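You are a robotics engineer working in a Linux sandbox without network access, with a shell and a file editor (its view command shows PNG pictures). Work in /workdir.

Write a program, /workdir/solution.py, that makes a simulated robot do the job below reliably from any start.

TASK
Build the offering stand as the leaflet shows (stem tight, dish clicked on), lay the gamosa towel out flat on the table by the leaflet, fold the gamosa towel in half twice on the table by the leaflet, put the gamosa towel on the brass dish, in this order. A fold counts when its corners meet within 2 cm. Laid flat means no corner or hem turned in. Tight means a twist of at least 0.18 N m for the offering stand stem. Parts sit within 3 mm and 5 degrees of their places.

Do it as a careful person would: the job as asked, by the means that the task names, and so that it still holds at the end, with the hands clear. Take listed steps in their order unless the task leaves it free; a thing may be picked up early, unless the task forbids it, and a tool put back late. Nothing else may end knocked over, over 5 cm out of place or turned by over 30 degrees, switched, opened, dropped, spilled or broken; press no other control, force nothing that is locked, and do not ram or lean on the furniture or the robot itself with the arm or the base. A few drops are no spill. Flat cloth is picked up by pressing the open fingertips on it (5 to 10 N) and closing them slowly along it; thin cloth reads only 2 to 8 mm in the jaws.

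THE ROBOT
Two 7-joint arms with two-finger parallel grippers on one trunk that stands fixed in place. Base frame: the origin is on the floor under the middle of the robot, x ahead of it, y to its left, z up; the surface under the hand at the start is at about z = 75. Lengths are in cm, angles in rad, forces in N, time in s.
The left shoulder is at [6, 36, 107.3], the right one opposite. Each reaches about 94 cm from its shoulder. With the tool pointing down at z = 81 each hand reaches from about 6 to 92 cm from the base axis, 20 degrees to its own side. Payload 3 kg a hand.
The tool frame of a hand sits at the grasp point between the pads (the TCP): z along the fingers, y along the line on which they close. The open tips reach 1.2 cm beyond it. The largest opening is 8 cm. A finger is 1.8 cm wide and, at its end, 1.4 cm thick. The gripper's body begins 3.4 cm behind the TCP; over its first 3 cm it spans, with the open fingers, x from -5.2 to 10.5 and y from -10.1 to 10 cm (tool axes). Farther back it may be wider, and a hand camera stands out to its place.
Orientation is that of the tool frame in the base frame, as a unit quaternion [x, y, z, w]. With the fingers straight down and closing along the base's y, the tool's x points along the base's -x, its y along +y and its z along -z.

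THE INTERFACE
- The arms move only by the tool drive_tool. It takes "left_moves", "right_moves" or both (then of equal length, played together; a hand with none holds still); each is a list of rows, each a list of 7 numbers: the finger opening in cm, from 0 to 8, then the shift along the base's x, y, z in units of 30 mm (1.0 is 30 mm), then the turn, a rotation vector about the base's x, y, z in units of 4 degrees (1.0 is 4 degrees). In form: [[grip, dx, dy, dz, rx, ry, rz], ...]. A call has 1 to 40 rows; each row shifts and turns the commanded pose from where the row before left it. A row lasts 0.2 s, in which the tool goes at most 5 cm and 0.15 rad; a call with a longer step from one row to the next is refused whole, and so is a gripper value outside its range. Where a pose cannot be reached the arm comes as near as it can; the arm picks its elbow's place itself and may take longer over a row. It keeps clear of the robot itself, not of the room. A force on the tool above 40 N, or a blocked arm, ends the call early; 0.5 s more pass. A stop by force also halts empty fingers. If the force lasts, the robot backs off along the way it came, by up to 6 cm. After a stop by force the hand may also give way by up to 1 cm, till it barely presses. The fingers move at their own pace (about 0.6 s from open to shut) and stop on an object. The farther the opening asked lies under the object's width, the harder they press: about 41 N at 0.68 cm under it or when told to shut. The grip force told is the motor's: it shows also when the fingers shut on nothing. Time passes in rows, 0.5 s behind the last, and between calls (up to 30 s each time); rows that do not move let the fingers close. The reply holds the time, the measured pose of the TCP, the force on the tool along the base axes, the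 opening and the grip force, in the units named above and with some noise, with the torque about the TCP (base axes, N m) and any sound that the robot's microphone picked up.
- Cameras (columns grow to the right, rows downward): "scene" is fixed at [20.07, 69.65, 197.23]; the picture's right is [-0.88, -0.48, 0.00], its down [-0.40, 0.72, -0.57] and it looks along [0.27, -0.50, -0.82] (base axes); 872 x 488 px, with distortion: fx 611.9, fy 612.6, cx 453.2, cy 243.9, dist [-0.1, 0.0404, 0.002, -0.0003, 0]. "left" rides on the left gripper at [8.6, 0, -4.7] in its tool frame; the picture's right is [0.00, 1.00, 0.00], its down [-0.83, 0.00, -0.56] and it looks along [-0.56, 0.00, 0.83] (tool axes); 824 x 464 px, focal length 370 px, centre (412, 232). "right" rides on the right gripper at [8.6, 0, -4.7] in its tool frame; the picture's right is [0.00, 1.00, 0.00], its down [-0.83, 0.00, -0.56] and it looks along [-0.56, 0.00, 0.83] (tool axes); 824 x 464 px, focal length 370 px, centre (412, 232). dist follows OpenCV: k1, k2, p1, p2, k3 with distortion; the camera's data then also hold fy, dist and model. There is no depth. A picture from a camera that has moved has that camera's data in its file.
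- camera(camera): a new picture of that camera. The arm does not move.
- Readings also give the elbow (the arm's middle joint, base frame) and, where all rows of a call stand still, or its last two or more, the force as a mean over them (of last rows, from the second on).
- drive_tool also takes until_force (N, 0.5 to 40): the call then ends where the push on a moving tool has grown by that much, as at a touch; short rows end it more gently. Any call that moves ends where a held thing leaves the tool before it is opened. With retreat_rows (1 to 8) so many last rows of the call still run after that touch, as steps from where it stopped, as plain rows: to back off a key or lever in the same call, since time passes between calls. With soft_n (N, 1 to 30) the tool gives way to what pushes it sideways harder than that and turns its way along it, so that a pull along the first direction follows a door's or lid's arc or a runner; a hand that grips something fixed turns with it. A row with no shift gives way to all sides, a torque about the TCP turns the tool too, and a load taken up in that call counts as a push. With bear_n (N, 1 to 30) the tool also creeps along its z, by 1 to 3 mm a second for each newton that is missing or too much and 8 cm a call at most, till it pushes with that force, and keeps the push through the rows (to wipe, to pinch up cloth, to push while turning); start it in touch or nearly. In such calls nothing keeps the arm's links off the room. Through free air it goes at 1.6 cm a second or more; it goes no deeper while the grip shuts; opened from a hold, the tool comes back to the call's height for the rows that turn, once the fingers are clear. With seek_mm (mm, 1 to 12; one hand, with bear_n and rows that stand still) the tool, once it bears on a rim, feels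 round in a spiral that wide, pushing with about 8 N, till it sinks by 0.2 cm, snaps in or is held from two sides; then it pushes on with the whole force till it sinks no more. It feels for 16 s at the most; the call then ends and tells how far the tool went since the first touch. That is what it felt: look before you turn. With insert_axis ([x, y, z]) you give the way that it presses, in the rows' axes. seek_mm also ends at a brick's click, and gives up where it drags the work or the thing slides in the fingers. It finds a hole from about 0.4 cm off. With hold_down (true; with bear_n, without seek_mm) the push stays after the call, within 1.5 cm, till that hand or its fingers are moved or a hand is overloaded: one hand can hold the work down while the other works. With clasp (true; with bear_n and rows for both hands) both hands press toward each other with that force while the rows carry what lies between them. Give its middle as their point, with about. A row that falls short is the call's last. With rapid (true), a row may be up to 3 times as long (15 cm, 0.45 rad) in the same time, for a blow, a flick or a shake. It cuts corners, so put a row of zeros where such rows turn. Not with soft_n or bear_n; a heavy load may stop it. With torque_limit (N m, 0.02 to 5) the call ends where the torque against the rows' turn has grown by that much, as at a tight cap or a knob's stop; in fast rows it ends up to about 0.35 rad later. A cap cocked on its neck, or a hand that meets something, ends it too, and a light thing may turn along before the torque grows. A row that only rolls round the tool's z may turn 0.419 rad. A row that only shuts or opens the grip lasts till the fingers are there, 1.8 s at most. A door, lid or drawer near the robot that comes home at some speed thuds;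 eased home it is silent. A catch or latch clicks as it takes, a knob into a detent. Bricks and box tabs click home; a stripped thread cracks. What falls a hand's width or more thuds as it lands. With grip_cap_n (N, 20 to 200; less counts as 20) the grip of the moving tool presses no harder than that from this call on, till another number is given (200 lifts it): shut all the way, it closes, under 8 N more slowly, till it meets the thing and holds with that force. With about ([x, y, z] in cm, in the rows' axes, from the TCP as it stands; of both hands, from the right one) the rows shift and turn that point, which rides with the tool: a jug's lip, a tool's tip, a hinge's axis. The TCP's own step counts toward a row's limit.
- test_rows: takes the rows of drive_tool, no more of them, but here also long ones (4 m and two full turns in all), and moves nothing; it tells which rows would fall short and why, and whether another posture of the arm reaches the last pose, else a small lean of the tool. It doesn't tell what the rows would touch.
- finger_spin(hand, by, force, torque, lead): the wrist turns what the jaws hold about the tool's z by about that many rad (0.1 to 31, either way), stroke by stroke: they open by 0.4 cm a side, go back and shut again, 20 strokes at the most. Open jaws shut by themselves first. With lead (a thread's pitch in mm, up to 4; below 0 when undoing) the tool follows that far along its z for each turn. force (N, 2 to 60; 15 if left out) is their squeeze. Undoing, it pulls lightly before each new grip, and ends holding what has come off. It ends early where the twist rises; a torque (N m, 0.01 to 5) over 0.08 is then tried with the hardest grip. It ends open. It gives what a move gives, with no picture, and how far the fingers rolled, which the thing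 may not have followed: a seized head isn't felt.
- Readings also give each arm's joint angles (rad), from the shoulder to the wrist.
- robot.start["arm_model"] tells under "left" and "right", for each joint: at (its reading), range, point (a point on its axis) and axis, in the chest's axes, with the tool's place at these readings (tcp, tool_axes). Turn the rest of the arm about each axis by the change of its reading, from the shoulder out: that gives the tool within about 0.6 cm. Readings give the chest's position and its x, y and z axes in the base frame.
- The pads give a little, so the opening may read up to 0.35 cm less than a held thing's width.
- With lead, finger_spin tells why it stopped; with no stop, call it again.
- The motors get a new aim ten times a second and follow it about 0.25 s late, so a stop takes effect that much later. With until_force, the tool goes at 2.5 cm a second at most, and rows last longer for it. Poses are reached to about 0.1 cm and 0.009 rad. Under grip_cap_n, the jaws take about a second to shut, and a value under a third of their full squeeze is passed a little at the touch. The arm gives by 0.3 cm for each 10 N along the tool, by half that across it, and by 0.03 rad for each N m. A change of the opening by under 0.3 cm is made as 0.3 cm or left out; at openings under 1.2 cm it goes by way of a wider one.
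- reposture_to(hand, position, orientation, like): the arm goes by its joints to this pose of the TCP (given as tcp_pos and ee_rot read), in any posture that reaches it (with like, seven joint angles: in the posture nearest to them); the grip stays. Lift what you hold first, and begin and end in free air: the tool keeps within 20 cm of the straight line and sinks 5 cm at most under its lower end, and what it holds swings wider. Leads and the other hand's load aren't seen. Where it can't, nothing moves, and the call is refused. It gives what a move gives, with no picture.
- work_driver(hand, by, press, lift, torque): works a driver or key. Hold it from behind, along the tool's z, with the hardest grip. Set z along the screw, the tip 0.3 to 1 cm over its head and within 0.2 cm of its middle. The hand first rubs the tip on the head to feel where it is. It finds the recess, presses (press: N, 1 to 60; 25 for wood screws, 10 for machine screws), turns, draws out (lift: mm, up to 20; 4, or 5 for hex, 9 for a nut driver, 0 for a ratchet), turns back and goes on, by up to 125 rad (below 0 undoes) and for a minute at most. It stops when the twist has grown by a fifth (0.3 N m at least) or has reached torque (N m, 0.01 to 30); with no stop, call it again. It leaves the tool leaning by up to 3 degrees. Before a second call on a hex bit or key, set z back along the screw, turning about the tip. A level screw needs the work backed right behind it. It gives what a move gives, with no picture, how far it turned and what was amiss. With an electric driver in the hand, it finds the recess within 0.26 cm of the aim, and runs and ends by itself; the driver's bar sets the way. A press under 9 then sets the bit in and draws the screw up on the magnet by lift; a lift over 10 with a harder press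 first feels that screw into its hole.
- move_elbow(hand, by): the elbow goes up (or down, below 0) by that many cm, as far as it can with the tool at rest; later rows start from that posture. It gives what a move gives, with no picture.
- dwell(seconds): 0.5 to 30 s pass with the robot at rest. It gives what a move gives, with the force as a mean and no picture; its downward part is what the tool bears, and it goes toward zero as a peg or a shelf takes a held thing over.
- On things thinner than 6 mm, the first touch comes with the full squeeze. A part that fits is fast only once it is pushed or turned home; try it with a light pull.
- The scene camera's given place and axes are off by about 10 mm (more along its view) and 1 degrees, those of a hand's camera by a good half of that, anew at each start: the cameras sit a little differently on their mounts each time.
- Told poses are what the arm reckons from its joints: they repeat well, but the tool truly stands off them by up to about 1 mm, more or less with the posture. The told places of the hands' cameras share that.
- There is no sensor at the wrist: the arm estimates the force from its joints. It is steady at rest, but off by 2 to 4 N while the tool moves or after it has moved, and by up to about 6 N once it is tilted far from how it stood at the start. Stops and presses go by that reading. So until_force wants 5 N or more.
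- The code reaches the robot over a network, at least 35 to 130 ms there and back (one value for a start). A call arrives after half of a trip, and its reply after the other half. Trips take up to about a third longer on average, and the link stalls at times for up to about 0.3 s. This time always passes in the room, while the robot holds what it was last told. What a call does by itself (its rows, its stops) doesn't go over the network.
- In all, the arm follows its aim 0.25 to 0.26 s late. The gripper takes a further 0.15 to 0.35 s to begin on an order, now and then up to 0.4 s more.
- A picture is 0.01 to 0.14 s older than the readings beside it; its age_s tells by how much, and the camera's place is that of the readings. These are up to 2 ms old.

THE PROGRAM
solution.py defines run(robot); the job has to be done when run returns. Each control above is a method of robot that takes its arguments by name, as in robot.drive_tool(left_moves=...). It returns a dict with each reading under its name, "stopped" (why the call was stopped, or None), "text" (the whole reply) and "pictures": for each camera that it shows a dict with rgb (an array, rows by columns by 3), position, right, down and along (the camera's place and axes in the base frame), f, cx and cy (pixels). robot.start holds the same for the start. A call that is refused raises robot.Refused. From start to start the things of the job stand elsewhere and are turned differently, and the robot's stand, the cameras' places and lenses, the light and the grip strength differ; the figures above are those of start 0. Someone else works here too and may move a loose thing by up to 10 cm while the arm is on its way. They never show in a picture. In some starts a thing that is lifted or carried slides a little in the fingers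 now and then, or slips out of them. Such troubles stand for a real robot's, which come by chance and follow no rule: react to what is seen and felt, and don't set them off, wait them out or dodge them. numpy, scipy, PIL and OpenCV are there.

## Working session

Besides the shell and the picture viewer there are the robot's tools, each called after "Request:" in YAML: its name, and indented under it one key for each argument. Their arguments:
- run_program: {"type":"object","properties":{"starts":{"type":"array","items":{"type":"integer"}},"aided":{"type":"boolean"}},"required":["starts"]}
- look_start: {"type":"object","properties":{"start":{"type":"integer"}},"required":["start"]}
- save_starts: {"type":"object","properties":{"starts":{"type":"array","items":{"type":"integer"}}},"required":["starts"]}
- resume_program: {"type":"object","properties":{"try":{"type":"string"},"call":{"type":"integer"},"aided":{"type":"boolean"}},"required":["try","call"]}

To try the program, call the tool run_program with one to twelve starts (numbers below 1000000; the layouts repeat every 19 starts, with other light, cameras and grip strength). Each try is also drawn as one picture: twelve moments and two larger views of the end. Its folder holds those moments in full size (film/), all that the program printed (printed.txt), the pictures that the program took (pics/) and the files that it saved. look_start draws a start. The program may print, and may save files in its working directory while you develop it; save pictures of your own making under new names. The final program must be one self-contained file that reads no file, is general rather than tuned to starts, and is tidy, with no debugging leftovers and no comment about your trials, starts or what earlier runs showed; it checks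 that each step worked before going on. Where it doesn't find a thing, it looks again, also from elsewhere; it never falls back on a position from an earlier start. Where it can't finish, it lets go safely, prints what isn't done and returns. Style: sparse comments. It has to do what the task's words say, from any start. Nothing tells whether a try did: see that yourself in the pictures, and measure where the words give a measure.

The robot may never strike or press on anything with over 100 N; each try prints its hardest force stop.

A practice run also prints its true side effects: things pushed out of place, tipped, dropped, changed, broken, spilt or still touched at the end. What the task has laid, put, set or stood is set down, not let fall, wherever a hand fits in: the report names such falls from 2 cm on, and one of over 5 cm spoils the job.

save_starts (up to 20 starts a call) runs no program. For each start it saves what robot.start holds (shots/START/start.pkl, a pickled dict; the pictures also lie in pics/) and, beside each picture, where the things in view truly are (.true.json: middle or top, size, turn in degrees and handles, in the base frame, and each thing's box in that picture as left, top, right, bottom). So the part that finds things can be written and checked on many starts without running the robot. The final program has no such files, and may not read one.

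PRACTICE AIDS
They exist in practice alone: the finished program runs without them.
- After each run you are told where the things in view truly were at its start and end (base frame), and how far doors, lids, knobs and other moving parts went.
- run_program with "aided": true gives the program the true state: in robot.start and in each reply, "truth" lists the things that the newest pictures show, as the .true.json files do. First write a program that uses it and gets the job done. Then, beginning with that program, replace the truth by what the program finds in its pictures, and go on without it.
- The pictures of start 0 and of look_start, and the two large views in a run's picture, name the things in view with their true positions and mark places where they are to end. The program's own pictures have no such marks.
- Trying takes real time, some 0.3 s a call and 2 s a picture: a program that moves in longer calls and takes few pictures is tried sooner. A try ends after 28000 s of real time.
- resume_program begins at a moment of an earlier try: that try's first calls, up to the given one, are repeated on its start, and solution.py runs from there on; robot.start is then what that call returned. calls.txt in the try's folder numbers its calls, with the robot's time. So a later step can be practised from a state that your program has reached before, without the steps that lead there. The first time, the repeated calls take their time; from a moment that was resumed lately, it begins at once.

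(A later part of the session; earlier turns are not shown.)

Request:
run_program:
  starts: [135,136,137,138,139,140,143,144,145,146,148,149]
  aided: true

```text
start 135: the program ran to its end; ended at 925 s after 486 calls; force stops 0; side effects: xo towel is still touched; picture: runs/118_start135/film.png
truly, at the start (base frame, cm): offering stand foot middle [65.0, -30.5, 80.3], turned -90.0 degrees; petal ring middle [48.4, -17.5, 75.6], turned 8.0 degrees; silver collar middle [50.0, -28.0, 76.0], turned 5.0 degrees; offering stand stem middle [49.0, -37.3, 77.4], turned -170.0 degrees; brass dish middle [64.0, -4.0, 76.7], turned -90.0 degrees; gamosa towel middle [57.5, 26.8, 76.9], its own corners [[51.2, 30.7, 76.1], [51.1, 17.8, 78.3], [60.0, 12.1, 76.1], [63.4, 31.9, 75.1]], 28% lying open; table by the leaflet top [64.5, 0.0, 75.0], turned -90.0 degrees; brass dish top [64.0, -4.0, 76.5], turned -90.0 degrees; offering stand leaflet middle [90.0, 0.0, 88.3], turned -90.0 degrees
truly, at the end (base frame, cm): offering stand foot middle [65.7, -29.8, 80.3], turned -101.0 degrees; brass dish middle [65.7, -29.8, 91.8], turned -135.0 degrees; gamosa towel middle [56.4, 8.6, 75.5], its own corners [[39.8, 7.0, 74.9], [40.6, 6.1, 75.0], [64.1, -6.4, 75.8], [63.4, -5.3, 75.5]], 48% lying open; table by the leaflet top [64.5, 0.0, 75.0], turned -90.0 degrees; brass dish top [65.7, -29.8, 91.5], turned -135.0 degrees; offering stand leaflet middle [90.0, 0.0, 88.3], turned -90.0 degrees
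STATE 182 {'dish': [23.16, -29.8]} real 807 cpu 11 drive_ 131/713s camera 36/53s repost 2/17s test_r 13/12s robot 296 <17.4,12.1R1.0> <17.5,12.5R0.5 8.8,17.4L0.4> p0.29 <> p0.79 
 W212 26 turn_out 21.0,3.8,75.1 14.5,36.7,75.2 12.4,40.1,95.0 13.3,11.0,75.2 0.32 95.0  <13.6,10.9L0.9 21.2,4.1L0.8> curl14.6,10.2:1.0 <13.7,11.0L0.8 21.4,3.8L0.5> curl14.8,10.0:1.0 p0.38 
 W252 33 lay 10.8,-5.3,75.2 24.0,24.9,75.1 3.3,38.9,75.3 4.1,-2.4,75.1 0.52 78.2  <3.9,-2.4L1.0 24.1,24.9L0.9 3.3,38.9R0.9> <3.4,38.7R0.8 2.8,30.2L0.3> curl3.1,37.7:1.0 p0.26 <3.4,-0.9L0.9 11.6,-5.3L0.4 3.0,7.9R0.3> curl3.8,-0.6:1.0 p0.19 
 W295 38 lay 28.6,-2.4,75.1 25.7,38.9,75.1 3.2,38.9,75.5 1.9,-2.2,75.2 0.93 76.7  <28.5,-2.6R1.0 25.9,39.0L0.9 3.1,39.0R0.9 1.9,-2.4L0.9> <3.5,38.8R0.8 3.3,29.5L0.3> curl3.8,38.9:1.0 p0.26 <1.5,-1.4L0.9 2.8,7.6R0.3> curl1.7,-1.4:1.0 p0.02 <0.7,-0.6L1.0 2.6,8.6R0.3> curl1.0,-0.6:1.0 p0.22 
 W341 44 lay 29.1,-3.2,75.1 27.5,38.3,75.1 3.0,37.6,76.2 2.3,-2.7,75.1 0.94 77.0  <29.0,-3.3R1.0 27.5,38.5L1.0 2.3,-2.8L1.0> <28.9,-3.2R0.9 29.8,5.3L0.3> curl28.3,-3.3:1.0 p0.29 <11.3,3.9R0.9> p0.24 
 W368 48 turn_out 12.0,37.7,94.2 9.2,15.8,75.1 27.6,4.3,76.5 8.9,36.3,75.1 0.36 94.7  <9.1,15.7L0.9> curl9.2,15.5:1.0 <9.2,15.5L0.9 13.3,24.3R0.3> curl9.1,15.5:1.0 p0.00 <8.5,16.5L0.9 13.1,24.1R0.3> curl8.5,16.6:1.0 p0.22 
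 W424 53 lay 2.9,38.5,75.1 2.0,-2.7,75.1 28.6,-4.0,75.7 29.1,36.8,75.1 0.98 76.0  <28.6,-4.2R1.0 3.0,38.5R1.0 2.1,-2.8L0.9 29.2,36.9L0.9> p0.22/0.26 
 W448 57 fold_across 2.5,5.4,75.1 3.6,4.9,75.1 30.3,5.0,75.7 29.2,5.6,75.5 0.52 76.6  PAIRS 1.2 1.3 tc3.8,4.8@90:1.0 out2.7,5.1 top3.8,5.1 chk1.1 out30.1,5.0 top30.1,5.0 chk0.8 tc-1.8,5.9@63:1.0 tc-1.9,5.8@63:1.0 tc-2.0,5.8@63:1.0 tc-2.0,5.8@63:1.0 Starting over with the towel: the towel did not slide to the edge.
<21.4,-6.6R1.0> CAP

END real 3300 cpu 24 drive_ 381/3051s camera 69/107s repost 10/54s test_r 19/14s dwell 7/51s robot 925

start 136: the program ran to its end; ended at 846 s after 500 calls; force stops 0; side effects: xo towel is still touched; picture: runs/118_start136/film.png
truly, at the start (base frame, cm): offering stand foot middle [73.2, -29.8, 80.3], turned -87.0 degrees; petal ring middle [57.4, -17.4, 75.6], turned -4.0 degrees; silver collar middle [59.5, -28.3, 76.0], turned 0.0 degrees; offering stand stem middle [56.9, -36.8, 77.4], turned -170.0 degrees; brass dish middle [74.0, -4.0, 76.7], turned -90.0 degrees; gamosa towel middle [67.5, 26.8, 76.9], its own corners [[61.2, 30.7, 76.1], [61.1, 17.8, 78.3], [70.0, 12.1, 76.1], [73.4, 31.9, 75.1]], 28% lying open; table by the leaflet top [74.5, 0.0, 75.0], turned -90.0 degrees; brass dish top [74.0, -4.0, 76.5], turned -90.0 degrees
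truly, at the end (base frame, cm): offering stand foot middle [73.9, -30.5, 80.3], turned -103.0 degrees; brass dish middle [73.9, -30.5, 91.8], turned -104.0 degrees; gamosa towel middle [68.5, 0.4, 102.0], its own corners [[65.8, 5.6, 79.7], [73.2, -2.0, 103.0], [64.7, -5.6, 123.2], [75.6, 1.5, 87.7]], 10% lying open; table by the leaflet top [74.5, 0.0, 75.0], turned -90.0 degrees; brass dish top [73.9, -30.5, 91.5], turned -104.0 degrees
Could not put the silver collar on the rod: the silver collar has moved.
STATE 215 {'dish': [21.98, -30.36]} real 900 cpu 14 drive_ 149/779s camera 43/63s repost 3/19s test_r 20/20s robot 318 <18.3,11.8R0.8> <18.2,12.5R0.5 9.7,17.2L0.4> p0.26 <> curl16.7,8.0:0.7 <> Could not lay the towel flat: the corner was not caught.

 W241 25 drop_off 23.2,4.2,75.1 20.6,37.0,75.1 12.1,32.8,75.7 11.8,18.6,75.1 0.32 81.1  <> p0.31 
 W262 29 drop_off 11.1,14.3,75.1 9.9,35.3,77.9 9.5,26.0,77.2 24.5,15.0,75.1 0.39 79.7  <24.7,14.9R1.0> <24.4,15.2R0.9 25.6,23.6L0.3> curl24.3,15.2:1.0 p0.00 <25.0,15.0R1.0 25.9,23.0L0.3> curl24.9,15.2:1.0 p0.26 <6.0,14.7L0.8> curl6.0,15.0:1.0 <6.2,14.6L0.9 9.3,22.4R0.3> curl6.4,14.7:1.0 p0.29 
 W325 39 lay 24.2,36.9,75.1 24.3,3.2,75.1 2.2,-1.1,75.5 3.5,40.2,75.6 0.96 77.4  <2.0,-1.5L0.9 3.5,40.2R0.9> <3.7,40.2R0.9 2.4,31.4L0.3> curl3.3,39.8:1.0 p0.22 <1.7,0.5L0.9 1.6,9.1R0.3> curl1.6,0.5:1.0 p0.26 
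 W368 44 lay 27.4,38.1,75.1 24.5,2.3,75.1 2.0,-2.4,75.6 3.4,38.9,75.5 0.97 76.7  <3.2,39.0R1.0 1.9,-3.0L0.9> <3.6,39.0R0.9 2.7,30.5L0.3> curl3.7,38.8:1.0 p0.22 <1.3,-0.4L0.8> curl1.9,-0.5:0.9 p0.26 
 W407 48 lay 25.9,39.0,75.1 25.2,3.0,75.1 3.7,-2.6,75.9 3.0,37.2,75.5 0.91 76.7  <2.9,37.4R1.0 29.4,7.0L0.6> <3.2,37.4R1.0 4.3,28.8L0.4> curl3.1,37.7:1.0 p0.00 <3.0,37.9R0.9 3.8,29.0L0.3> curl3.4,37.9:1.0 p0.24 <> p0.22 
 W441 53 turn_out 12.0,43.6,75.1 25.9,11.6,75.1 8.9,16.3,76.2 13.0,40.2,95.4 0.4 95.4  <9.0,16.7L0.8> curl9.2,16.8:1.0 <9.5,16.1L0.9> curl9.9,16.0:1.0 p0.29 
 W487 58 lay 24.1,39.1,75.1 25.0,2.1,75.1 2.6,-2.4,75.5 2.1,35.2,75.1 0.9 77.3  <2.8,-2.8L1.0> <3.1,-2.4L0.9 4.0,6.8R0.3> curl3.1,-2.2:1.0 p0.29 CAP

END real 3300 cpu 27 drive_ 381/2996s camera 74/116s repost 10/67s test_r 26/22s dwell 9/69s robot 846

start 137: the program ran to its end; ended at 813 s after 445 calls; force stops 0; side effects: none; picture: runs/118_start137/film.png
truly, at the start (base frame, cm): offering stand foot middle [60.0, -35.5, 80.3], turned -90.0 degrees; petal ring middle [46.0, -24.7, 75.6], turned 20.0 degrees; silver collar middle [44.3, -33.3, 76.0], turned 2.0 degrees; offering stand stem middle [42.0, -42.8, 77.4], turned -153.0 degrees; brass dish middle [59.0, -9.0, 76.7], turned -90.0 degrees; gamosa towel middle [52.5, 21.8, 76.9], its own corners [[46.2, 25.7, 76.1], [46.1, 12.8, 78.3], [55.0, 7.1, 76.1], [58.4, 26.9, 75.1]], 28% lying open; table by the leaflet top [59.5, -5.0, 75.0], turned -90.0 degrees; brass dish top [59.0, -9.0, 76.5], turned -90.0 degrees; offering stand leaflet middle [85.0, -5.0, 88.3], turned -90.0 degrees
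truly, at the end (base frame, cm): offering stand foot middle [62.1, -34.5, 80.3], turned -114.0 degrees; petal ring middle [62.0, -34.6, 82.0], turned 2.0 degrees; silver collar middle [62.1, -34.5, 83.6], turned -22.0 degrees; offering stand stem middle [62.1, -34.5, 87.9], turned -148.0 degrees; brass dish middle [62.1, -34.5, 91.8], turned -141.0 degrees; gamosa towel middle [63.1, -34.1, 92.0], its own corners [[60.6, -45.7, 91.8], [61.4, -46.0, 91.9], [61.1, -45.1, 91.7], [60.6, -44.8, 91.7]], 27% lying open; table by the leaflet top [59.5, -5.0, 75.0], turned -90.0 degrees; brass dish top [62.1, -34.5, 91.5], turned -141.0 degrees
STATE 192 {'dish': [24.63, -29.43]} real 840 cpu 11 drive_ 140/750s camera 37/53s repost 2/15s test_r 13/10s robot 300 <17.5,12.0R0.9> <17.4,12.7R0.5 8.8,17.4L0.4> p0.29 <18.8,3.8R0.9> p0.29 
 W219 27 turn_out 31.1,5.3,75.1 17.3,35.8,75.1 11.9,37.4,94.5 9.8,14.8,75.2 0.35 94.8  <31.0,5.1R0.9 10.0,14.8L0.9> curl10.0,14.9:1.0 <10.1,14.8L0.9 13.4,23.0R0.3> curl10.0,14.8:1.0 p0.19 
 W266 33 lay 25.7,-3.0,75.1 28.9,37.4,75.5 3.0,39.0,75.6 6.9,-0.4,75.1 0.9 77.9  <25.7,-3.1R1.0 29.1,37.8L1.0 3.1,39.5R0.7> <25.3,-2.8R0.9 26.8,6.1L0.3> curl25.4,-2.5:1.0 p0.25 <> p0.46 
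 W295 39 turn_out 11.7,37.6,94.2 11.9,15.4,75.2 24.4,3.7,76.9 11.7,37.0,76.8 0.3 94.8  <11.9,15.3L0.9> curl12.0,15.3:1.0 <11.9,15.3L0.9 15.3,23.4R0.3> curl11.9,15.3:1.0 p0.00 <11.5,15.8L1.0 15.2,23.3R0.3> curl11.6,15.8:1.0 p0.28 
 W351 44 lay 2.2,37.7,75.3 2.5,-3.5,75.1 29.0,-3.4,76.0 27.6,37.3,75.1 0.98 76.4  <29.1,-4.0R1.0 2.4,37.9R1.0 2.6,-3.6L1.0 28.4,37.3L0.7> p0.26/0.22 
 W379 48 fold_across 2.3,5.9,75.1 3.1,5.0,75.1 29.7,4.9,75.8 28.7,5.5,75.2 0.53 76.9  PAIRS 1.2 1.3 tc3.4,5.1@90:1.0 out2.6,5.2 top3.4,5.2 chk1.0 out29.8,4.9 top29.8,5.0 chk1.1 tc-3.6,5.6@59:1.0 
 W388 49 push_out -3.5,6.6,73.3 -3.6,5.5,74.0 19.0,-8.1,75.7 18.5,-7.1,75.2 0.51 76.9  PAIRS 1.2 1.3 c0.28 l0.38 A[ 1.4 -2.3] D[ 2.3 -2.3] out3.9,0.7 top4.2,1.6 tc4.1,0.1@92:1.0 chk1.4 
 W418 52 packet 3.5,0.7,75.2 4.0,0.1,75.2 4.3,0.9,75.1 4.1,1.7,75.2 0.27 76.9  SPREAD 1.6/1.6 tc-4.4,4.9@65:1.0 
 W425 53 push_out -4.3,5.8,73.6 -4.1,5.0,73.8 -3.1,5.5,73.2 -3.2,6.3,73.5 0.27 76.9  SPREAD 1.6/1.6 c0.43 tc24.3,-41.1@115:1.0 out23.6,-41.2 top24.2,-40.9 chk0.7 
 W439 56 offer 23.1,-40.7,91.8 23.9,-41.0,91.9 23.6,-40.1,91.7 23.1,-39.8,91.7 0.27 93.6  SPREAD 1.4/1.5 
END real 3014 cpu 19 drive_ 344/2786s camera 66/101s repost 10/55s test_r 19/12s dwell 6/41s robot 813

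start 138: the program ran to its end; ended at 941 s after 517 calls; force stops 0; side effects: xo towel is still touched; picture: runs/118_start138/film.png
truly, at the start (base frame, cm): offering stand foot middle [61.0, -40.0, 80.3], turned -91.0 degrees; petal ring middle [43.4, -27.0, 75.6], turned 20.0 degrees; silver collar middle [43.2, -37.3, 76.0], turned -3.0 degrees; offering stand stem middle [45.6, -47.0, 77.5], turned -105.0 degrees; brass dish middle [59.0, -14.0, 76.7], turned -90.0 degrees; gamosa towel middle [52.5, 16.8, 76.9], its own corners [[46.3, 20.7, 76.1], [46.1, 7.8, 78.3], [55.0, 2.0, 76.1], [58.4, 21.8, 75.1]], 28% lying open; table by the leaflet top [59.5, -10.0, 75.0], turned -90.0 degrees; brass dish top [59.0, -14.0, 76.5], turned -90.0 degrees
truly, at the end (base frame, cm): brass dish middle [62.0, -39.9, 91.8], turned -123.0 degrees; gamosa towel middle [54.2, 14.3, 79.2], its own corners [[49.4, 30.6, 95.8], [41.8, 2.8, 78.1], [63.3, -7.6, 76.3], [48.7, 22.3, 77.4]], 48% lying open; table by the leaflet top [59.5, -10.0, 75.0], turned -90.0 degrees; brass dish top [62.0, -39.9, 91.5], turned -123.0 degrees; offering stand leaflet middle [85.0, -10.0, 88.3], turned -90.0 degrees
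Could not put the silver collar on the rod: the silver collar has moved.
STATE 215 {'dish': [24.38, -30.28]} real 774 cpu 14 drive_ 149/668s camera 43/54s repost 3/23s test_r 20/14s robot 317 <17.5,11.6R0.8> <17.5,12.3R0.5 9.0,16.9L0.4> p0.29 <> curl23.5,2.9:0.6 p0.27 
 W243 26 turn_out 28.2,6.8,75.4 18.0,37.0,75.1 11.5,38.0,95.0 11.2,13.4,75.1 0.3 95.0  <11.3,13.4L0.9> curl11.1,13.6:1.0 <11.4,13.3L0.9 12.3,21.9R0.3> curl11.2,13.8:1.0 p0.20 
 W289 31 lay 28.1,-3.1,75.1 28.8,37.4,75.1 2.4,38.0,75.6 7.0,-1.2,75.1 0.95 76.8  <28.9,37.7L0.9 2.5,38.2R0.9> <2.9,38.1R0.9 3.5,29.0L0.3> curl3.0,38.3:1.0 p0.26 <16.4,3.1L0.9> curl14.7,9.8:0.8 <16.5,3.4L1.0> curl10.9,9.5:0.8 p0.00 <15.7,3.5L0.9> curl10.8,8.4:0.9 Could not lay the towel flat: the corner was not caught.

 W323 36 drop_off 15.6,3.5,75.3 19.0,35.9,75.1 11.6,33.7,75.1 16.4,16.3,75.1 0.32 80.1  <15.8,3.3L0.9> <15.9,3.5L0.9> p0.18 
 W345 39 drop_off 14.0,28.9,75.3 17.7,23.2,75.1 8.4,6.9,75.3 16.5,39.2,75.1 0.33 80.5  <> p0.24 
 W361 41 drop_off 6.4,8.3,75.4 18.5,30.8,77.7 18.2,33.5,77.6 17.9,19.8,75.1 0.31 81.5  <6.2,8.3L0.9> <6.6,8.3L0.9> p0.21 
 W376 43 drop_off 14.9,27.7,75.9 17.0,12.2,76.4 11.7,8.9,75.5 19.6,39.7,75.1 0.34 79.9  <17.2,11.7L0.8> <17.4,12.2L0.9> curl17.5,12.8:1.0 p0.00 <17.6,12.0L0.8 16.6,20.8R0.3> curl18.1,12.1:1.0 p0.33 
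 W402 46 drop_off 9.1,26.5,76.1 14.1,28.1,78.3 16.7,33.5,75.3 16.7,24.5,75.1 0.23 80.3  <> p0.29 
 W418 49 drop_off 13.6,24.8,76.9 18.6,20.2,75.1 14.1,15.1,75.4 14.9,30.5,75.4 0.23 81.0  <14.0,15.1R0.9> <13.9,15.1R0.9 18.8,20.0R0.4> curl13.4,15.7:0.7 p0.29 <16.0,3.2R0.9> p0.32 
 W446 53 turn_out 28.4,4.6,75.8 13.3,35.2,75.1 12.1,37.4,94.3 15.2,16.6,75.1 0.27 94.7  <> curl11.3,15.3:1.0 <> curl11.6,15.3:1.0 p0.23 
 W493 57 lay 28.3,-3.5,75.8 29.1,36.5,75.1 3.5,39.0,75.9 8.0,0.5,75.3 0.91 76.7  <28.4,-3.8R0.9 29.1,37.2L0.9> <28.1,-3.1R0.9 28.1,6.0L0.3> curl27.7,-3.3:1.0 p0.29 <4.2,12.3L0.8> curl4.0,12.4:1.0 <4.5,12.3L0.9 6.3,20.8R0.3> curl4.3,12.3:1.0 p0.21 CAP

END real 3303 cpu 30 drive_ 393/3037s camera 81/109s repost 8/51s test_r 24/15s dwell 11/61s robot 941

start 139: the program ran to its end; ended at 927 s after 500 calls; force stops 0; side effects: xo towel is still touched; picture: runs/118_start139/film.png
truly, at the start (base frame, cm): offering stand foot middle [72.9, -34.6, 80.3], turned -85.0 degrees; petal ring middle [57.3, -24.8, 75.6], turned -6.0 degrees; silver collar middle [53.4, -33.0, 76.0], turned 0.0 degrees; offering stand stem middle [55.9, -42.3, 77.4], turned -160.0 degrees; brass dish middle [69.0, -9.0, 76.7], turned -90.0 degrees; gamosa towel middle [62.5, 21.8, 76.9], its own corners [[56.3, 25.7, 76.1], [56.1, 12.8, 78.3], [65.0, 7.0, 76.1], [68.4, 26.8, 75.1]], 28% lying open; table by the leaflet top [69.5, -5.0, 75.0], turned -90.0 degrees; brass dish top [69.0, -9.0, 76.5], turned -90.0 degrees
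truly, at the end (base frame, cm): brass dish middle [73.8, -33.9, 91.8], turned -104.0 degrees; gamosa towel middle [62.6, 13.1, 75.6], its own corners [[73.3, -8.9, 75.2], [74.5, 31.8, 76.9], [51.5, 33.1, 80.0], [48.7, -5.1, 75.4]], 84% lying open; table by the leaflet top [69.5, -5.0, 75.0], turned -90.0 degrees; brass dish top [73.8, -33.9, 91.5], turned -104.0 degrees; offering stand leaflet middle [95.0, -5.0, 88.3], turned -90.0 degrees
STATE 189 {'dish': [26.78, -28.74]} real 807 cpu 12 drive_ 138/723s camera 36/47s repost 2/16s test_r 13/10s robot 297 <18.1,11.9R0.8> <17.9,12.3R0.4 9.4,17.3L0.4> p0.30 <> p0.36 
 W218 27 turn_out 27.9,8.4,76.1 17.0,41.8,75.1 11.9,38.3,94.9 17.5,14.5,75.1 0.23 95.3  <18.8,19.8R0.7> curl18.5,9.9:0.7 <18.9,20.1R0.6> Could not lay the towel flat: the corner was not caught.

 W229 28 drop_off 28.2,8.6,75.8 17.9,41.0,75.1 17.5,36.1,79.1 17.5,14.5,75.1 0.26 80.4  <14.6,35.6L0.7> <15.3,35.3L0.6 13.6,36.9R0.3> curl16.7,31.9:0.7 p0.40 
 W251 32 drop_off 14.2,22.3,75.1 17.3,35.5,79.3 22.6,32.9,76.2 11.4,22.2,75.1 0.22 81.8  <> p0.23 
 W265 35 drop_off 21.8,34.8,76.2 11.4,19.1,75.1 15.5,10.3,75.1 18.7,25.5,75.2 0.23 80.3  <> p0.23 
 W280 37 drop_off 16.0,40.3,76.2 11.2,30.1,75.1 13.8,13.7,75.3 22.3,33.0,75.4 0.23 80.7  <13.4,13.6R1.0> <13.4,13.9R1.0 15.6,20.6L0.3> p0.82 <15.0,2.2R0.8> curl12.2,2.6:0.6 p0.30 
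 W308 42 turn_out 28.4,4.2,75.1 13.7,34.1,75.5 14.7,39.0,96.8 9.5,13.2,75.3 0.36 96.8  <9.7,13.2L0.9> curl9.4,13.5:1.0 <9.8,12.9L0.9 9.5,21.6R0.3> curl9.5,13.4:1.0 p0.20 
 W348 46 lay 28.7,-1.9,75.8 26.7,37.4,77.0 2.5,38.3,75.7 4.2,-2.4,75.3 0.9 77.2  <27.2,38.5L1.0 2.5,38.6R0.9 4.3,-2.6L0.9> <2.8,38.1R1.0 2.3,30.2L0.3> curl2.8,37.8:1.0 p0.36 <3.9,-1.7L0.9 3.2,6.9R0.3> curl3.9,-1.2:1.0 p0.30 
 W389 50 lay 27.9,-2.8,75.1 26.0,36.4,76.7 4.1,39.0,75.6 4.8,-2.7,75.3 0.87 78.2  <4.8,-3.0L1.0 4.0,39.4R0.9 26.3,37.3L0.9> <4.2,38.8R0.9 3.2,30.5L0.3> curl4.5,38.8:1.0 p0.26 <4.3,-1.4L0.9 3.3,7.6R0.3> curl4.1,-1.0:1.0 p0.26 
 W432 54 lay 25.6,-2.9,75.1 28.3,36.6,76.8 2.9,38.1,75.9 4.9,-3.2,75.3 0.89 78.6  <28.9,37.4L1.0 2.8,38.7R0.9> <3.0,38.0R0.9 2.6,29.9L0.3> curl3.4,37.8:1.0 p0.26 <10.8,8.6L0.9> curl10.5,8.8:1.0 <10.9,8.5L0.9 11.3,16.8R0.3> curl11.3,8.8:1.0 p0.20 
 W481 59 lay 27.6,-4.0,75.4 29.0,36.0,76.8 3.6,39.2,75.7 2.7,-1.6,75.4 0.95 77.0  <27.7,-4.3R1.0 3.5,39.3R1.0 29.4,36.8L0.9 2.7,-1.8L0.8> <3.7,38.8R0.9 2.8,30.3L0.3> curl3.9,38.6:1.0 p0.23 <1.9,-0.3L0.9> curl1.7,0.1:1.0 CAP

END real 3340 cpu 27 drive_ 389/3074s camera 73/103s repost 9/60s test_r 19/12s dwell 10/65s robot 926

start 140: the program ran to its end; ended at 842 s after 423 calls; force stops 0; side effects: xo towel is still touched; picture: runs/118_start140/film.png
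truly, at the start (base frame, cm): offering stand foot middle [54.1, -35.2, 80.3], turned -89.0 degrees; petal ring middle [42.4, -23.0, 75.6], turned 6.0 degrees; silver collar middle [40.3, -33.6, 76.0], turned 2.0 degrees; offering stand stem middle [36.5, -42.3, 77.4], turned -161.0 degrees; brass dish middle [54.0, -9.0, 76.7], turned -90.0 degrees; gamosa towel middle [47.5, 21.8, 76.9], its own corners [[41.3, 25.7, 76.1], [41.1, 12.8, 78.3], [50.0, 7.0, 76.1], [53.4, 26.8, 75.1]], 28% lying open; table by the leaflet top [54.5, -5.0, 75.0], turned -90.0 degrees; brass dish top [54.0, -9.0, 76.5], turned -90.0 degrees; offering stand leaflet middle [80.0, -5.0, 88.3], turned -90.0 degrees
truly, at the end (base frame, cm): offering stand foot middle [54.2, -34.8, 80.3], turned -90.0 degrees; brass dish middle [54.2, -34.8, 91.7], turned -123.0 degrees; gamosa towel middle [46.8, 23.2, 80.6], its own corners [[51.4, 40.2, 78.0], [37.0, 10.1, 77.9], [58.6, 10.0, 75.9], [47.0, 32.8, 92.4]], 40% lying open; table by the leaflet top [54.5, -5.0, 75.0], turned -90.0 degrees; brass dish top [54.2, -34.8, 91.5], turned -123.0 degrees
STATE 182 {'dish': [21.67, -29.8]} real 846 cpu 11 drive_ 131/752s camera 36/53s repost 2/16s test_r 13/12s robot 293 <17.3,12.1R0.8> <17.4,12.7R0.5 9.0,17.3L0.4> p0.30 <19.5,3.2R0.9> p0.26 
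 W210 26 turn_out 26.0,3.6,75.1 17.7,37.0,75.1 11.6,37.9,94.9 11.5,14.4,75.6 0.31 94.9  <26.4,3.7R0.9 11.7,14.3L0.9> curl11.7,14.2:1.0 <11.8,14.4L0.8 13.0,22.6R0.3> curl11.8,14.2:1.0 
  !call 219 it slipped out of the fingers [('r', [14.8, 16.0, 78.4], 0.05)] []
Could not lay the towel flat: it slipped out of the fingers.

 W226 30 drop_off 25.7,3.8,75.1 17.8,36.9,75.1 10.6,30.2,75.8 11.3,14.4,75.7 0.37 80.3  <26.0,3.7R1.0 11.2,14.3L0.9> <25.6,3.9R0.9 27.6,12.6L0.4> curl26.5,5.2:1.0 p0.27 <> p0.26 
 W259 37 turn_out 11.4,38.6,93.2 13.2,17.8,78.3 31.1,7.5,75.2 15.8,42.6,76.8 0.29 95.1  <> curl11.0,17.2:1.0 <> curl10.9,17.3:1.0 p0.26 
 W311 43 lay 1.5,35.3,75.1 2.9,-2.3,75.1 25.9,-2.7,75.1 24.9,38.2,75.6 0.84 78.0  <24.8,38.2L0.9 2.9,-3.0L0.7> <24.6,38.1L0.9 27.3,29.8R0.3> curl24.8,38.0:1.0 p0.19 
 W326 45 drop_off 16.3,31.0,75.4 22.8,16.3,75.1 5.9,19.0,76.9 16.5,28.7,75.2 0.45 80.0  <> p0.75 
 W341 47 drop_off 20.0,32.1,75.1 20.0,22.4,77.5 6.6,28.1,76.5 20.2,34.3,77.6 0.22 80.6  <> p0.34 
 W356 50 drop_off 15.5,11.3,75.4 20.9,30.9,76.4 18.7,27.3,78.2 12.9,8.7,75.1 0.26 81.4  PAIRS 3.7 4.6 <> p0.29 
 W372 52 drop_off 14.4,31.0,81.6 15.2,14.2,75.1 16.5,4.6,77.1 14.8,34.4,75.1 0.36 81.6  <16.7,4.0R0.9> <16.2,4.7R0.9 18.8,12.3L0.3> curl15.8,4.7:1.0 
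  !call 381 a pose was out of reach [('l', [14.3, 7.5, 77.7], 4.38)] ['left hand out of reach, approached as far as the arm can: row 7 (row 7: joint 3, 7 at its end (1 is at the shoulder); short by 0.6 cm and 0.017 rad)']
Could not lay the towel flat: a pose was out of reach.
<16.6,3.9R0.9> <16.2,4.8R0.9> curl16.2,5.0:1.0 p0.30 
  !call 401 a pose was out of reach [('r', [17.0, 14.5, 102.1], 7.98)] ['right hand out of reach, approached as far as the arm can: row 14 (row 14: the arm would meet the other arm; short by 1.9 cm and 0.017 rad)']
Could not lay the towel flat: a pose was out of reach.

 W407 57 drop_off 19.8,16.2,75.2 20.0,26.8,75.8 10.4,30.3,76.2 18.0,15.1,75.4 0.24 79.9  <> p0.34 CAP

END real 3315 cpu 24 drive_ 320/3031s camera 65/105s repost 10/77s test_r 19/15s dwell 9/62s robot 842

start 143: the program ran to its end; ended at 881 s after 469 calls; force stops 1, the hardest at 40 N; side effects: xo towel is still touched; picture: runs/118_start143/film.png
truly, at the start (base frame, cm): offering stand foot middle [55.0, -30.5, 80.3], turned -90.0 degrees; petal ring middle [38.2, -19.7, 75.6], turned -3.0 degrees; silver collar middle [41.6, -27.2, 76.0], turned 8.0 degrees; offering stand stem middle [36.5, -37.0, 77.4], turned -166.0 degrees; brass dish middle [54.0, -4.0, 76.7], turned -90.0 degrees; gamosa towel middle [47.5, 26.8, 76.9], its own corners [[41.2, 30.7, 76.1], [41.1, 17.8, 78.3], [50.0, 12.1, 76.1], [53.4, 31.9, 75.1]], 28% lying open; table by the leaflet top [54.5, 0.0, 75.0], turned -90.0 degrees; brass dish top [54.0, -4.0, 76.5], turned -90.0 degrees; offering stand leaflet middle [80.0, 0.0, 88.3], turned -90.0 degrees
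truly, at the end (base frame, cm): offering stand foot middle [57.3, -29.5, 80.3], turned -116.0 degrees; petal ring middle [57.2, -29.5, 82.0], turned -26.0 degrees; silver collar middle [57.4, -29.5, 83.6], turned -18.0 degrees; offering stand stem middle [57.3, -29.5, 87.9], turned -165.0 degrees; brass dish middle [57.3, -29.5, 91.8], turned -141.0 degrees; gamosa towel middle [48.7, 21.5, 97.3], its own corners [[46.6, 43.3, 94.5], [52.9, 5.5, 85.6], [44.8, 1.7, 105.9], [46.5, 39.4, 106.5]], 22% lying open; table by the leaflet top [54.5, 0.0, 75.0], turned -90.0 degrees; offering stand leaflet middle [80.0, 0.0, 88.3], turned -90.0 degrees
STATE 182 {'dish': [24.82, -29.4]} real 777 cpu 11 drive_ 131/686s camera 36/46s repost 2/19s test_r 13/13s robot 275 <17.5,12.2R0.9> <17.6,12.6R0.5 8.9,17.6L0.4> p0.29 <10.5,4.1R0.7> p0.38 
 W208 26 turn_out 25.8,3.7,76.1 18.1,35.0,75.1 12.3,39.3,95.9 11.7,14.8,75.2 0.3 95.9  <12.0,14.9L0.9 28.0,12.6L0.7> curl12.0,14.6:1.0 <12.1,14.8L0.9 14.8,22.9R0.3> curl12.0,14.7:1.0 p0.26 
 W254 32 lay 29.1,-4.1,75.2 29.4,37.0,75.5 3.0,38.1,75.5 2.7,-3.3,75.1 1.0 75.6  <29.1,-4.1R1.0 2.8,-3.5L0.9 3.1,38.4R0.9 29.4,37.2L0.9> p0.26/0.26 
 W282 36 fold_across 30.2,4.7,75.1 28.9,5.4,75.1 2.4,5.4,75.1 3.6,4.9,75.3 0.52 76.7  PAIRS 1.3 1.5 tc3.8,5.0@90:1.0 out2.6,5.1 top3.8,5.1 chk1.4 out29.2,5.1 top29.2,5.1 chk0.5 tc-3.6,5.6@58:1.0 
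 W291 37 push_out 18.8,-8.7,75.1 18.1,-7.5,75.1 -3.6,6.5,72.8 -3.4,5.6,74.1 0.51 76.9  PAIRS 1.4 1.6 c0.26 
  !call 304 the arm met something [('l', [8.2, 18.7, 76.4], 1.41)] []
l0.58 A[ 1.5 -2.5] D[ 2.1 -2.4] out4.2,0.6 top4.7,1.2 tc4.7,-0.1@95:1.0 chk1.3 
 W322 42 packet 4.5,0.7,75.1 4.4,1.4,75.2 3.8,0.3,75.1 4.3,0.2,75.4 0.26 77.0  SPREAD 1.3/1.3 tc-4.3,4.9@64:1.0 
 W329 42 push_out -3.4,5.5,73.3 -3.4,6.2,73.8 -4.4,5.4,73.5 -4.1,5.1,74.0 0.27 76.8  SPREAD 1.3/1.3 c0.42 
  !call 337 a pose was out of reach [('r', [0.6, 8.0, 80.7], 0.42)] ["right hand out of reach, approached as far as the arm can: row 3 (row 3: the arm would meet the robot's body; short by 0.6 cm and 0.0 rad)"]
Starting over with the towel: a pose was out of reach.
<> p0.22 
 W358 46 drop_off 11.9,41.4,75.1 6.0,15.2,75.1 14.3,12.2,75.1 14.9,26.1,75.4 0.34 80.8  <11.8,41.1L0.6> p0.45 
 W374 48 drop_off 12.9,29.7,79.1 14.8,22.9,75.6 15.7,11.2,75.1 13.6,39.3,75.1 0.23 80.8  <> p0.22 
 W390 50 drop_off 16.9,9.9,75.2 17.7,33.6,75.1 13.3,38.4,82.5 15.0,11.5,76.0 0.26 82.5  <14.7,11.5R0.8> <14.5,11.6R0.8> curl14.7,12.1:0.7 p0.00 <13.6,10.4R0.8> curl13.8,11.2:0.7 p0.35 <> curl12.3,10.7:0.9 <> curl12.7,10.6:0.9 p0.26 
 W451 58 lay 11.5,42.0,75.3 22.9,5.4,75.1 3.1,-2.7,75.7 2.4,38.0,75.6 0.63 77.3  <2.3,38.4R0.9 3.1,-2.8L0.9> <2.8,38.0R0.9 11.5,41.9L0.4> curl3.8,38.4:1.0 p0.22 <2.5,-1.0L1.0 2.1,7.2R0.3> curl2.4,-0.8:1.0 p0.35 CAP

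END real 3302 cpu 23 drive_ 361/3052s camera 70/96s repost 10/56s test_r 19/14s dwell 9/61s robot 881

start 144: the program ran to its end; ended at 756 s after 417 calls; force stops 1, the hardest at 46 N; side effects: none; picture: runs/118_start144/film.png
truly, at the start (base frame, cm): offering stand foot middle [48.1, -34.0, 80.3], turned -132.0 degrees; petal ring middle [44.9, -13.0, 75.6], turned -67.0 degrees; silver collar middle [35.5, -19.0, 76.0], turned -58.0 degrees; offering stand stem middle [29.0, -25.5, 77.4], turned 154.0 degrees; brass dish middle [63.6, -12.7, 76.7], turned -135.0 degrees; gamosa towel middle [80.8, 13.6, 76.9], its own corners [[79.2, 20.8, 76.1], [70.0, 11.8, 78.3], [72.1, 1.5, 76.1], [88.5, 13.0, 75.1]], 28% lying open; table by the leaflet top [66.8, -10.3, 75.0], turned -135.0 degrees; brass dish top [63.6, -12.7, 76.5], turned -135.0 degrees; offering stand leaflet middle [84.8, -28.3, 88.3], turned -135.0 degrees
truly, at the end (base frame, cm): offering stand foot middle [48.9, -36.7, 80.3], turned -142.0 degrees; brass dish middle [48.9, -36.7, 91.8], turned -168.0 degrees; gamosa towel middle [80.6, 11.7, 75.7], its own corners [[84.2, 27.9, 75.1], [71.8, -5.5, 75.1], [60.7, 12.9, 75.4], [80.8, 20.8, 75.3]], 56% lying open; table by the leaflet top [66.8, -10.3, 75.0], turned -135.0 degrees; brass dish top [48.9, -36.7, 91.5], turned -168.0 degrees
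: [25.96, -28.74]} real 984 cpu 11 drive_ 137/890s camera 36/59s repost 2/11s test_r 13/11s robot 337 <> p0.00 p0.25 
 W212 27 drop_off 17.3,9.8,75.1 20.7,37.2,77.4 14.6,25.5,77.8 19.1,21.9,75.1 0.25 80.2  <> p0.22 
 W226 30 drop_off 14.9,30.8,79.8 19.8,14.6,75.1 8.7,4.2,75.1 22.7,34.2,75.6 0.34 80.8  <8.6,4.3R0.9 17.7,29.0R0.6> <8.7,4.5R0.8 15.6,10.3L0.3> curl8.4,4.8:1.0 p0.32 <11.3,13.9L0.8> curl11.4,14.0:1.0 
  !call 243 a pose was out of reach [('r', [14.5, 12.5, 97.1], 7.96)] ['right hand out of reach, approached as far as the arm can: row 5 (row 5: the arm would meet the other arm; short by 0.7 cm and 0.035 rad)']
Could not lay the towel flat: a pose was out of reach.

 W250 34 drop_off 15.9,14.2,75.1 17.8,39.6,75.1 11.2,30.9,76.8 11.3,14.0,75.1 0.3 80.4  <11.4,13.8L0.9> <11.5,14.0L0.9 15.1,22.7R0.3> curl11.6,13.9:1.0 
  !call 268 it slipped out of the fingers [('l', [14.6, 15.4, 77.9], 0.0)] []
Could not lay the towel flat: it slipped out of the fingers.
<11.5,13.4L1.0> <11.7,13.3L0.9 15.3,21.4R0.3> curl12.0,13.6:1.0 p0.32 
 W290 38 drop_off 16.6,27.7,75.2 9.3,5.7,76.1 20.1,11.7,75.5 16.8,27.9,75.5 0.44 78.6  <19.9,11.7R1.0> <19.9,11.9R0.8> curl18.7,11.1:1.0 p0.25 <13.7,7.3L0.9> curl11.2,9.4:1.0 <13.7,7.2L0.9 15.8,14.3L0.5> curl11.4,9.5:1.0 p0.32 
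  !call 332 the arm met something [('l', [12.6, 32.6, 85.7], 0.22), ('r', [12.2, -5.7, 87.6], 0.32)] []
Could not lay the towel flat: the arm met something.

 W335 45 drop_off 20.1,-10.2,75.6 25.1,24.0,75.1 9.5,34.9,77.5 27.5,0.8,75.1 0.42 78.5  <27.6,0.9R1.0 25.6,24.0L1.0> <27.2,0.9R1.0 22.7,9.2L0.3> curl27.0,0.4:1.0 p0.22 <2.0,12.2L0.9> curl2.1,12.3:1.0 
  !call 363 a pose was out of reach [('r', [10.7, 11.1, 98.4], 7.99)] ['right hand out of reach, approached as far as the arm can: row 5 (row 5: the arm would meet the other arm; short by 2.3 cm and 0.122 rad)']
Could not lay the towel flat: a pose was out of reach.

 W370 48 drop_off 8.3,39.2,75.1 22.8,6.7,75.1 2.0,12.1,75.4 10.9,31.8,75.3 0.56 79.3  <8.6,39.5R0.9 2.3,12.0L0.9> <11.4,31.4R0.3> curl10.8,42.3:0.7 Could not lay the towel flat: the corner was not caught.
<2.4,11.9L0.9 8.7,39.4R0.9> <11.5,31.4R0.3> curl11.1,42.4:0.6 Could not lay the towel flat: the corner was not caught.
<8.6,39.5R0.9 2.3,12.0L0.9> <11.3,31.6R0.3> curl10.7,42.2:0.7 Could not lay the towel flat: the corner was not caught.
Not done: lay the towel flat, and what follows it.

END real 2630 cpu 24 drive_ 292/2350s camera 64/100s repost 19/89s test_r 35/20s dwell 7/46s robot 755

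start 145: the program ran to its end; ended at 803 s after 427 calls; force stops 2, the hardest at 44 N; side effects: xo towel is still touched; picture: runs/118_start145/film.png
truly, at the start (base frame, cm): offering stand foot middle [77.9, -30.0, 80.3], turned -90.0 degrees; petal ring middle [61.0, -18.8, 75.6], turned 11.0 degrees; silver collar middle [61.1, -27.1, 76.0], turned 7.0 degrees; offering stand stem middle [59.1, -37.1, 77.4], turned -169.0 degrees; brass dish middle [74.0, -4.0, 76.7], turned -90.0 degrees; gamosa towel middle [67.5, 26.8, 76.9], its own corners [[61.2, 30.7, 76.1], [61.1, 17.8, 78.3], [70.0, 12.1, 76.1], [73.4, 31.9, 75.1]], 28% lying open; table by the leaflet top [74.5, 0.0, 75.0], turned -90.0 degrees; brass dish top [74.0, -4.0, 76.5], turned -90.0 degrees
truly, at the end (base frame, cm): offering stand foot middle [78.4, -29.6, 80.3], turned -99.0 degrees; brass dish middle [78.4, -29.6, 91.8], turned -89.0 degrees; gamosa towel middle [69.9, 26.0, 79.6], its own corners [[64.1, 39.8, 95.6], [61.7, 10.9, 75.1], [72.3, 6.3, 76.1], [69.7, 36.4, 75.1]], 30% lying open; table by the leaflet top [74.5, 0.0, 75.0], turned -90.0 degrees; brass dish top [78.4, -29.6, 91.5], turned -89.0 degrees; offering stand leaflet middle [100.0, 0.0, 88.3], turned -90.0 degrees
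STATE 193 {'dish': [26.44, -29.41]} real 912 cpu 12 drive_ 142/813s camera 36/55s repost 2/16s test_r 13/13s robot 298 <18.2,11.9R0.7> <18.2,12.4R0.5 9.4,17.5L0.4> p0.24 <> p0.40 
 W220 27 turn_out 26.4,5.3,75.2 18.2,38.2,75.1 11.9,38.8,94.2 13.1,14.3,75.1 0.28 95.2  <13.3,14.3L0.9> curl13.3,14.2:1.0 <14.5,22.4R0.3> curl13.2,14.1:1.0 p0.07 <> curl13.4,14.0:1.0 p0.22 
 W276 35 lay 25.1,-4.2,75.1 28.7,36.8,75.1 3.4,38.9,75.1 3.6,-0.3,75.1 0.87 77.8  <28.8,37.1L1.0 25.3,-4.3R0.8> <24.8,-4.2R0.9 27.2,3.9L0.3> curl24.7,-4.1:1.0 p0.29 <11.9,3.9L0.9> curl7.1,9.6:1.0 <12.0,3.9L0.9> p0.22 
 W330 43 lay 3.9,41.6,75.7 25.4,7.5,75.4 9.0,-7.2,75.4 20.7,26.9,76.3 0.53 77.9  <21.1,27.4L1.0 25.6,7.2R0.9 9.1,-7.5L0.8> <25.3,7.4R0.9 19.9,15.1L0.3> curl25.2,7.4:1.0 p0.00 <26.1,7.9R0.8> curl25.6,7.2:1.0 p0.29 <9.7,29.8L0.9> curl9.3,27.4:0.9 p0.37 
  !call 360 the arm met something [('r', [25.2, 12.0, 80.2], 0.35)] []
Could not lay the towel flat: the arm met something.

  !call 361 the arm met something [('l', [15.0, 38.8, 94.9], 0.31), ('r', [25.2, 12.1, 80.2], 0.35)] []
<> p0.46 
 W386 52 drop_off 20.4,29.7,75.1 7.5,17.9,75.7 12.9,14.3,75.6 13.4,25.6,76.1 0.27 81.5  <> p0.20 
 W400 55 drop_off 16.2,8.1,75.7 18.1,24.4,75.4 15.8,38.4,76.2 19.6,12.0,75.1 0.31 79.7  <16.2,7.9R0.8> <15.7,8.0R0.7 17.4,17.0L0.3> curl15.1,8.5:0.8 p0.24 <9.6,11.2L0.9> curl9.6,11.3:1.0 <9.5,11.1L0.9 12.9,20.1R0.4> curl9.6,11.4:1.0 p0.00 <9.9,11.1L0.9 12.9,19.8R0.3> curl10.1,11.2:1.0 CAP

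END real 3300 cpu 24 drive_ 333/3070s camera 62/97s repost 7/38s test_r 17/14s dwell 8/54s robot 803

start 146: the program ran to its end; ended at 839 s after 448 calls; force stops 3, the hardest at 42 N; side effects: xo towel is still touched; picture: runs/118_start146/film.png
truly, at the start (base frame, cm): offering stand foot middle [61.3, -19.3, 80.3], turned -89.0 degrees; petal ring middle [42.3, -7.1, 75.6], turned 2.0 degrees; silver collar middle [42.7, -18.5, 76.0], turned -10.0 degrees; offering stand stem middle [43.9, -27.8, 77.4], turned -175.0 degrees; brass dish middle [59.0, 6.0, 76.7], turned -90.0 degrees; gamosa towel middle [52.5, 36.8, 76.9], its own corners [[46.3, 40.7, 76.1], [46.1, 27.8, 78.3], [55.0, 22.0, 76.1], [58.4, 41.8, 75.1]], 28% lying open; table by the leaflet top [59.5, 10.0, 75.0], turned -90.0 degrees; brass dish top [59.0, 6.0, 76.5], turned -90.0 degrees; offering stand leaflet middle [85.0, 10.0, 88.3], turned -90.0 degrees
truly, at the end (base frame, cm): offering stand foot middle [63.0, -18.2, 80.3], turned -111.0 degrees; brass dish middle [63.0, -18.2, 91.8], turned -127.0 degrees; gamosa towel middle [51.4, 4.4, 103.6], its own corners [[51.2, 4.7, 81.0], [55.3, 3.2, 105.2], [55.2, 9.4, 121.5], [54.2, 6.0, 87.9]], 9% lying open; table by the leaflet top [59.5, 10.0, 75.0], turned -90.0 degrees; brass dish top [63.0, -18.2, 91.5], turned -127.0 degrees
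STATE 184 {'dish': [25.17, -27.3]} real 894 cpu 11 drive_ 133/793s camera 36/52s repost 2/20s test_r 13/14s robot 303 <17.6,12.2R0.7> <17.3,12.8R0.5 8.7,17.6L0.4> p0.30 <19.3,3.4R0.9 24.6,10.6L0.9> p0.30 
 W210 27 turn_out 30.8,6.2,75.6 17.7,36.4,75.1 11.6,37.6,94.7 10.2,15.1,75.2 0.35 94.7  <10.4,15.2L0.9 31.1,6.1R0.6> curl10.5,14.9:1.0 <10.4,15.1L0.9 11.2,23.7R0.3> curl10.3,15.1:1.0 p0.00 <9.8,16.0L0.9 11.4,23.9R0.3> curl9.8,16.2:1.0 p0.23 
 W267 35 lay 23.4,0.8,75.1 28.8,36.9,75.6 2.6,38.5,75.4 2.5,-3.0,75.2 0.93 77.6  <2.8,38.6R0.9 29.0,36.9L0.9 2.5,-3.0L0.8> <3.0,38.3R0.9 2.3,30.4L0.3> curl2.9,38.1:1.0 p0.27 <2.1,-1.8L0.9 1.5,7.0R0.3> curl1.9,-1.3:1.0 p0.34 
 W308 41 lay 24.6,-0.3,76.1 27.7,38.2,75.6 1.5,38.2,75.6 4.5,-3.2,75.1 0.92 77.3  <1.7,38.5R0.9 28.0,38.2L0.9 4.2,-3.5L0.7> <1.9,38.0R0.9 1.5,29.9L0.3> curl2.3,38.1:1.0 
  !call 317 the arm met something [('l', [4.5, 35.9, 76.4], 2.13)] []
Could not lay the towel flat: the arm met something.
<1.6,38.3R0.9 27.2,38.9L0.9 4.1,-2.6L0.8> <2.1,38.2R0.8 1.5,29.9L0.3> curl2.4,38.2:1.0 p0.27 <3.8,-2.2L0.9 2.2,6.6R0.3> curl3.2,-1.3:1.0 p0.19 
 W364 46 lay 27.2,-3.7,75.2 28.5,37.3,75.6 2.2,38.0,75.7 3.1,-1.7,75.1 0.92 76.8  <2.3,38.2R0.9 28.6,37.7L0.9 27.5,-3.7R0.7> <2.6,37.9R0.9 2.0,29.7L0.3> curl2.6,38.0:1.0 p0.30 <> p0.30 
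 W391 51 turn_out 26.7,3.4,75.1 17.4,35.5,75.1 11.8,37.6,94.3 16.6,13.6,75.1 0.31 94.7  <> 
  !call 398 the arm met something [('r', [25.9, 7.0, 76.2], 2.32)] []
Could not lay the towel flat: the arm met something.

  !call 399 the arm met something [('l', [15.0, 39.1, 94.2], 0.3), ('r', [25.7, 7.1, 76.3], 0.38)] []
<> p0.23 
 W423 56 drop_off 14.7,13.0,75.1 13.9,42.5,76.4 10.1,24.3,76.5 10.3,22.0,75.1 0.27 81.2  <14.5,12.9L0.9> <14.7,13.3L0.9 9.3,19.7R0.3> curl14.2,13.8:1.0 p0.34 
 W439 58 drop_off 15.0,28.3,78.0 16.4,22.3,75.2 10.3,9.9,76.2 9.4,36.2,75.1 0.27 81.2  <> p0.23 CAP

END real 3322 cpu 24 drive_ 347/3063s camera 65/103s repost 10/62s test_r 19/16s dwell 7/49s robot 838

start 148: the program ran to its end; ended at 852 s after 477 calls; force stops 1, the hardest at 40 N; side effects: xo towel is still touched; picture: runs/118_start148/film.png
truly, at the start (base frame, cm): offering stand foot middle [50.0, -35.5, 80.3], turned -90.0 degrees; petal ring middle [35.3, -23.1, 75.6], turned 12.0 degrees; silver collar middle [33.9, -32.6, 76.0], turned -20.0 degrees; offering stand stem middle [34.8, -41.8, 77.4], turned -164.0 degrees; brass dish middle [49.0, -9.0, 76.7], turned -90.0 degrees; gamosa towel middle [42.5, 21.8, 76.9], its own corners [[36.2, 25.7, 76.1], [36.1, 12.8, 78.3], [45.0, 7.1, 76.1], [48.4, 26.8, 75.1]], 28% lying open; table by the leaflet top [49.5, -5.0, 75.0], turned -90.0 degrees; brass dish top [49.0, -9.0, 76.5], turned -90.0 degrees; offering stand leaflet middle [75.0, -5.0, 88.3], turned -90.0 degrees; jar lid middle [90.0, -5.0, 86.1], turned 102.0 degrees
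truly, at the end (base frame, cm): brass dish middle [50.1, -34.8, 91.8], turned -105.0 degrees; gamosa towel middle [46.3, 20.8, 80.0], its own corners [[46.8, 1.9, 75.4], [43.7, 30.7, 75.1], [38.8, 33.9, 94.1], [41.7, 4.7, 75.4]], 29% lying open; table by the leaflet top [49.5, -5.0, 75.0], turned -90.0 degrees; brass dish top [50.1, -34.8, 91.5], turned -105.0 degrees
Could not put the stem on the rod: the stem has moved.

  !call 164 the arm met something [('r', [23.0, -29.8, 90.6], 5.28)] []
STATE 208 {'dish': [22.98, -29.83]} real 999 cpu 14 drive_ 144/876s camera 42/66s repost 3/23s test_r 19/18s robot 335 <17.6,11.9R0.7> <18.1,12.5R0.5 9.4,17.3L0.4> p0.31 <16.4,2.7R0.9> p0.21 
 W237 29 turn_out 28.2,4.0,75.4 17.3,35.3,75.1 12.1,37.4,94.3 10.7,15.5,75.8 0.29 94.6  <10.6,15.2L0.9 28.3,3.7R0.8> curl10.6,15.3:1.0 <10.8,15.1L0.9 14.4,23.9R0.3> curl10.5,15.4:1.0 p0.18 
 W286 35 lay 30.3,-3.8,75.1 33.4,37.1,75.4 7.1,38.5,75.5 6.8,-1.5,75.7 0.94 76.6  <7.0,38.5R1.0 6.5,-1.9L0.9 33.3,37.3L0.9> <7.4,38.4R0.9 6.6,30.0L0.3> curl7.7,38.3:1.0 p0.26 <6.2,-1.5L0.9 7.1,7.2R0.3> curl6.4,-1.5:1.0 p0.36 
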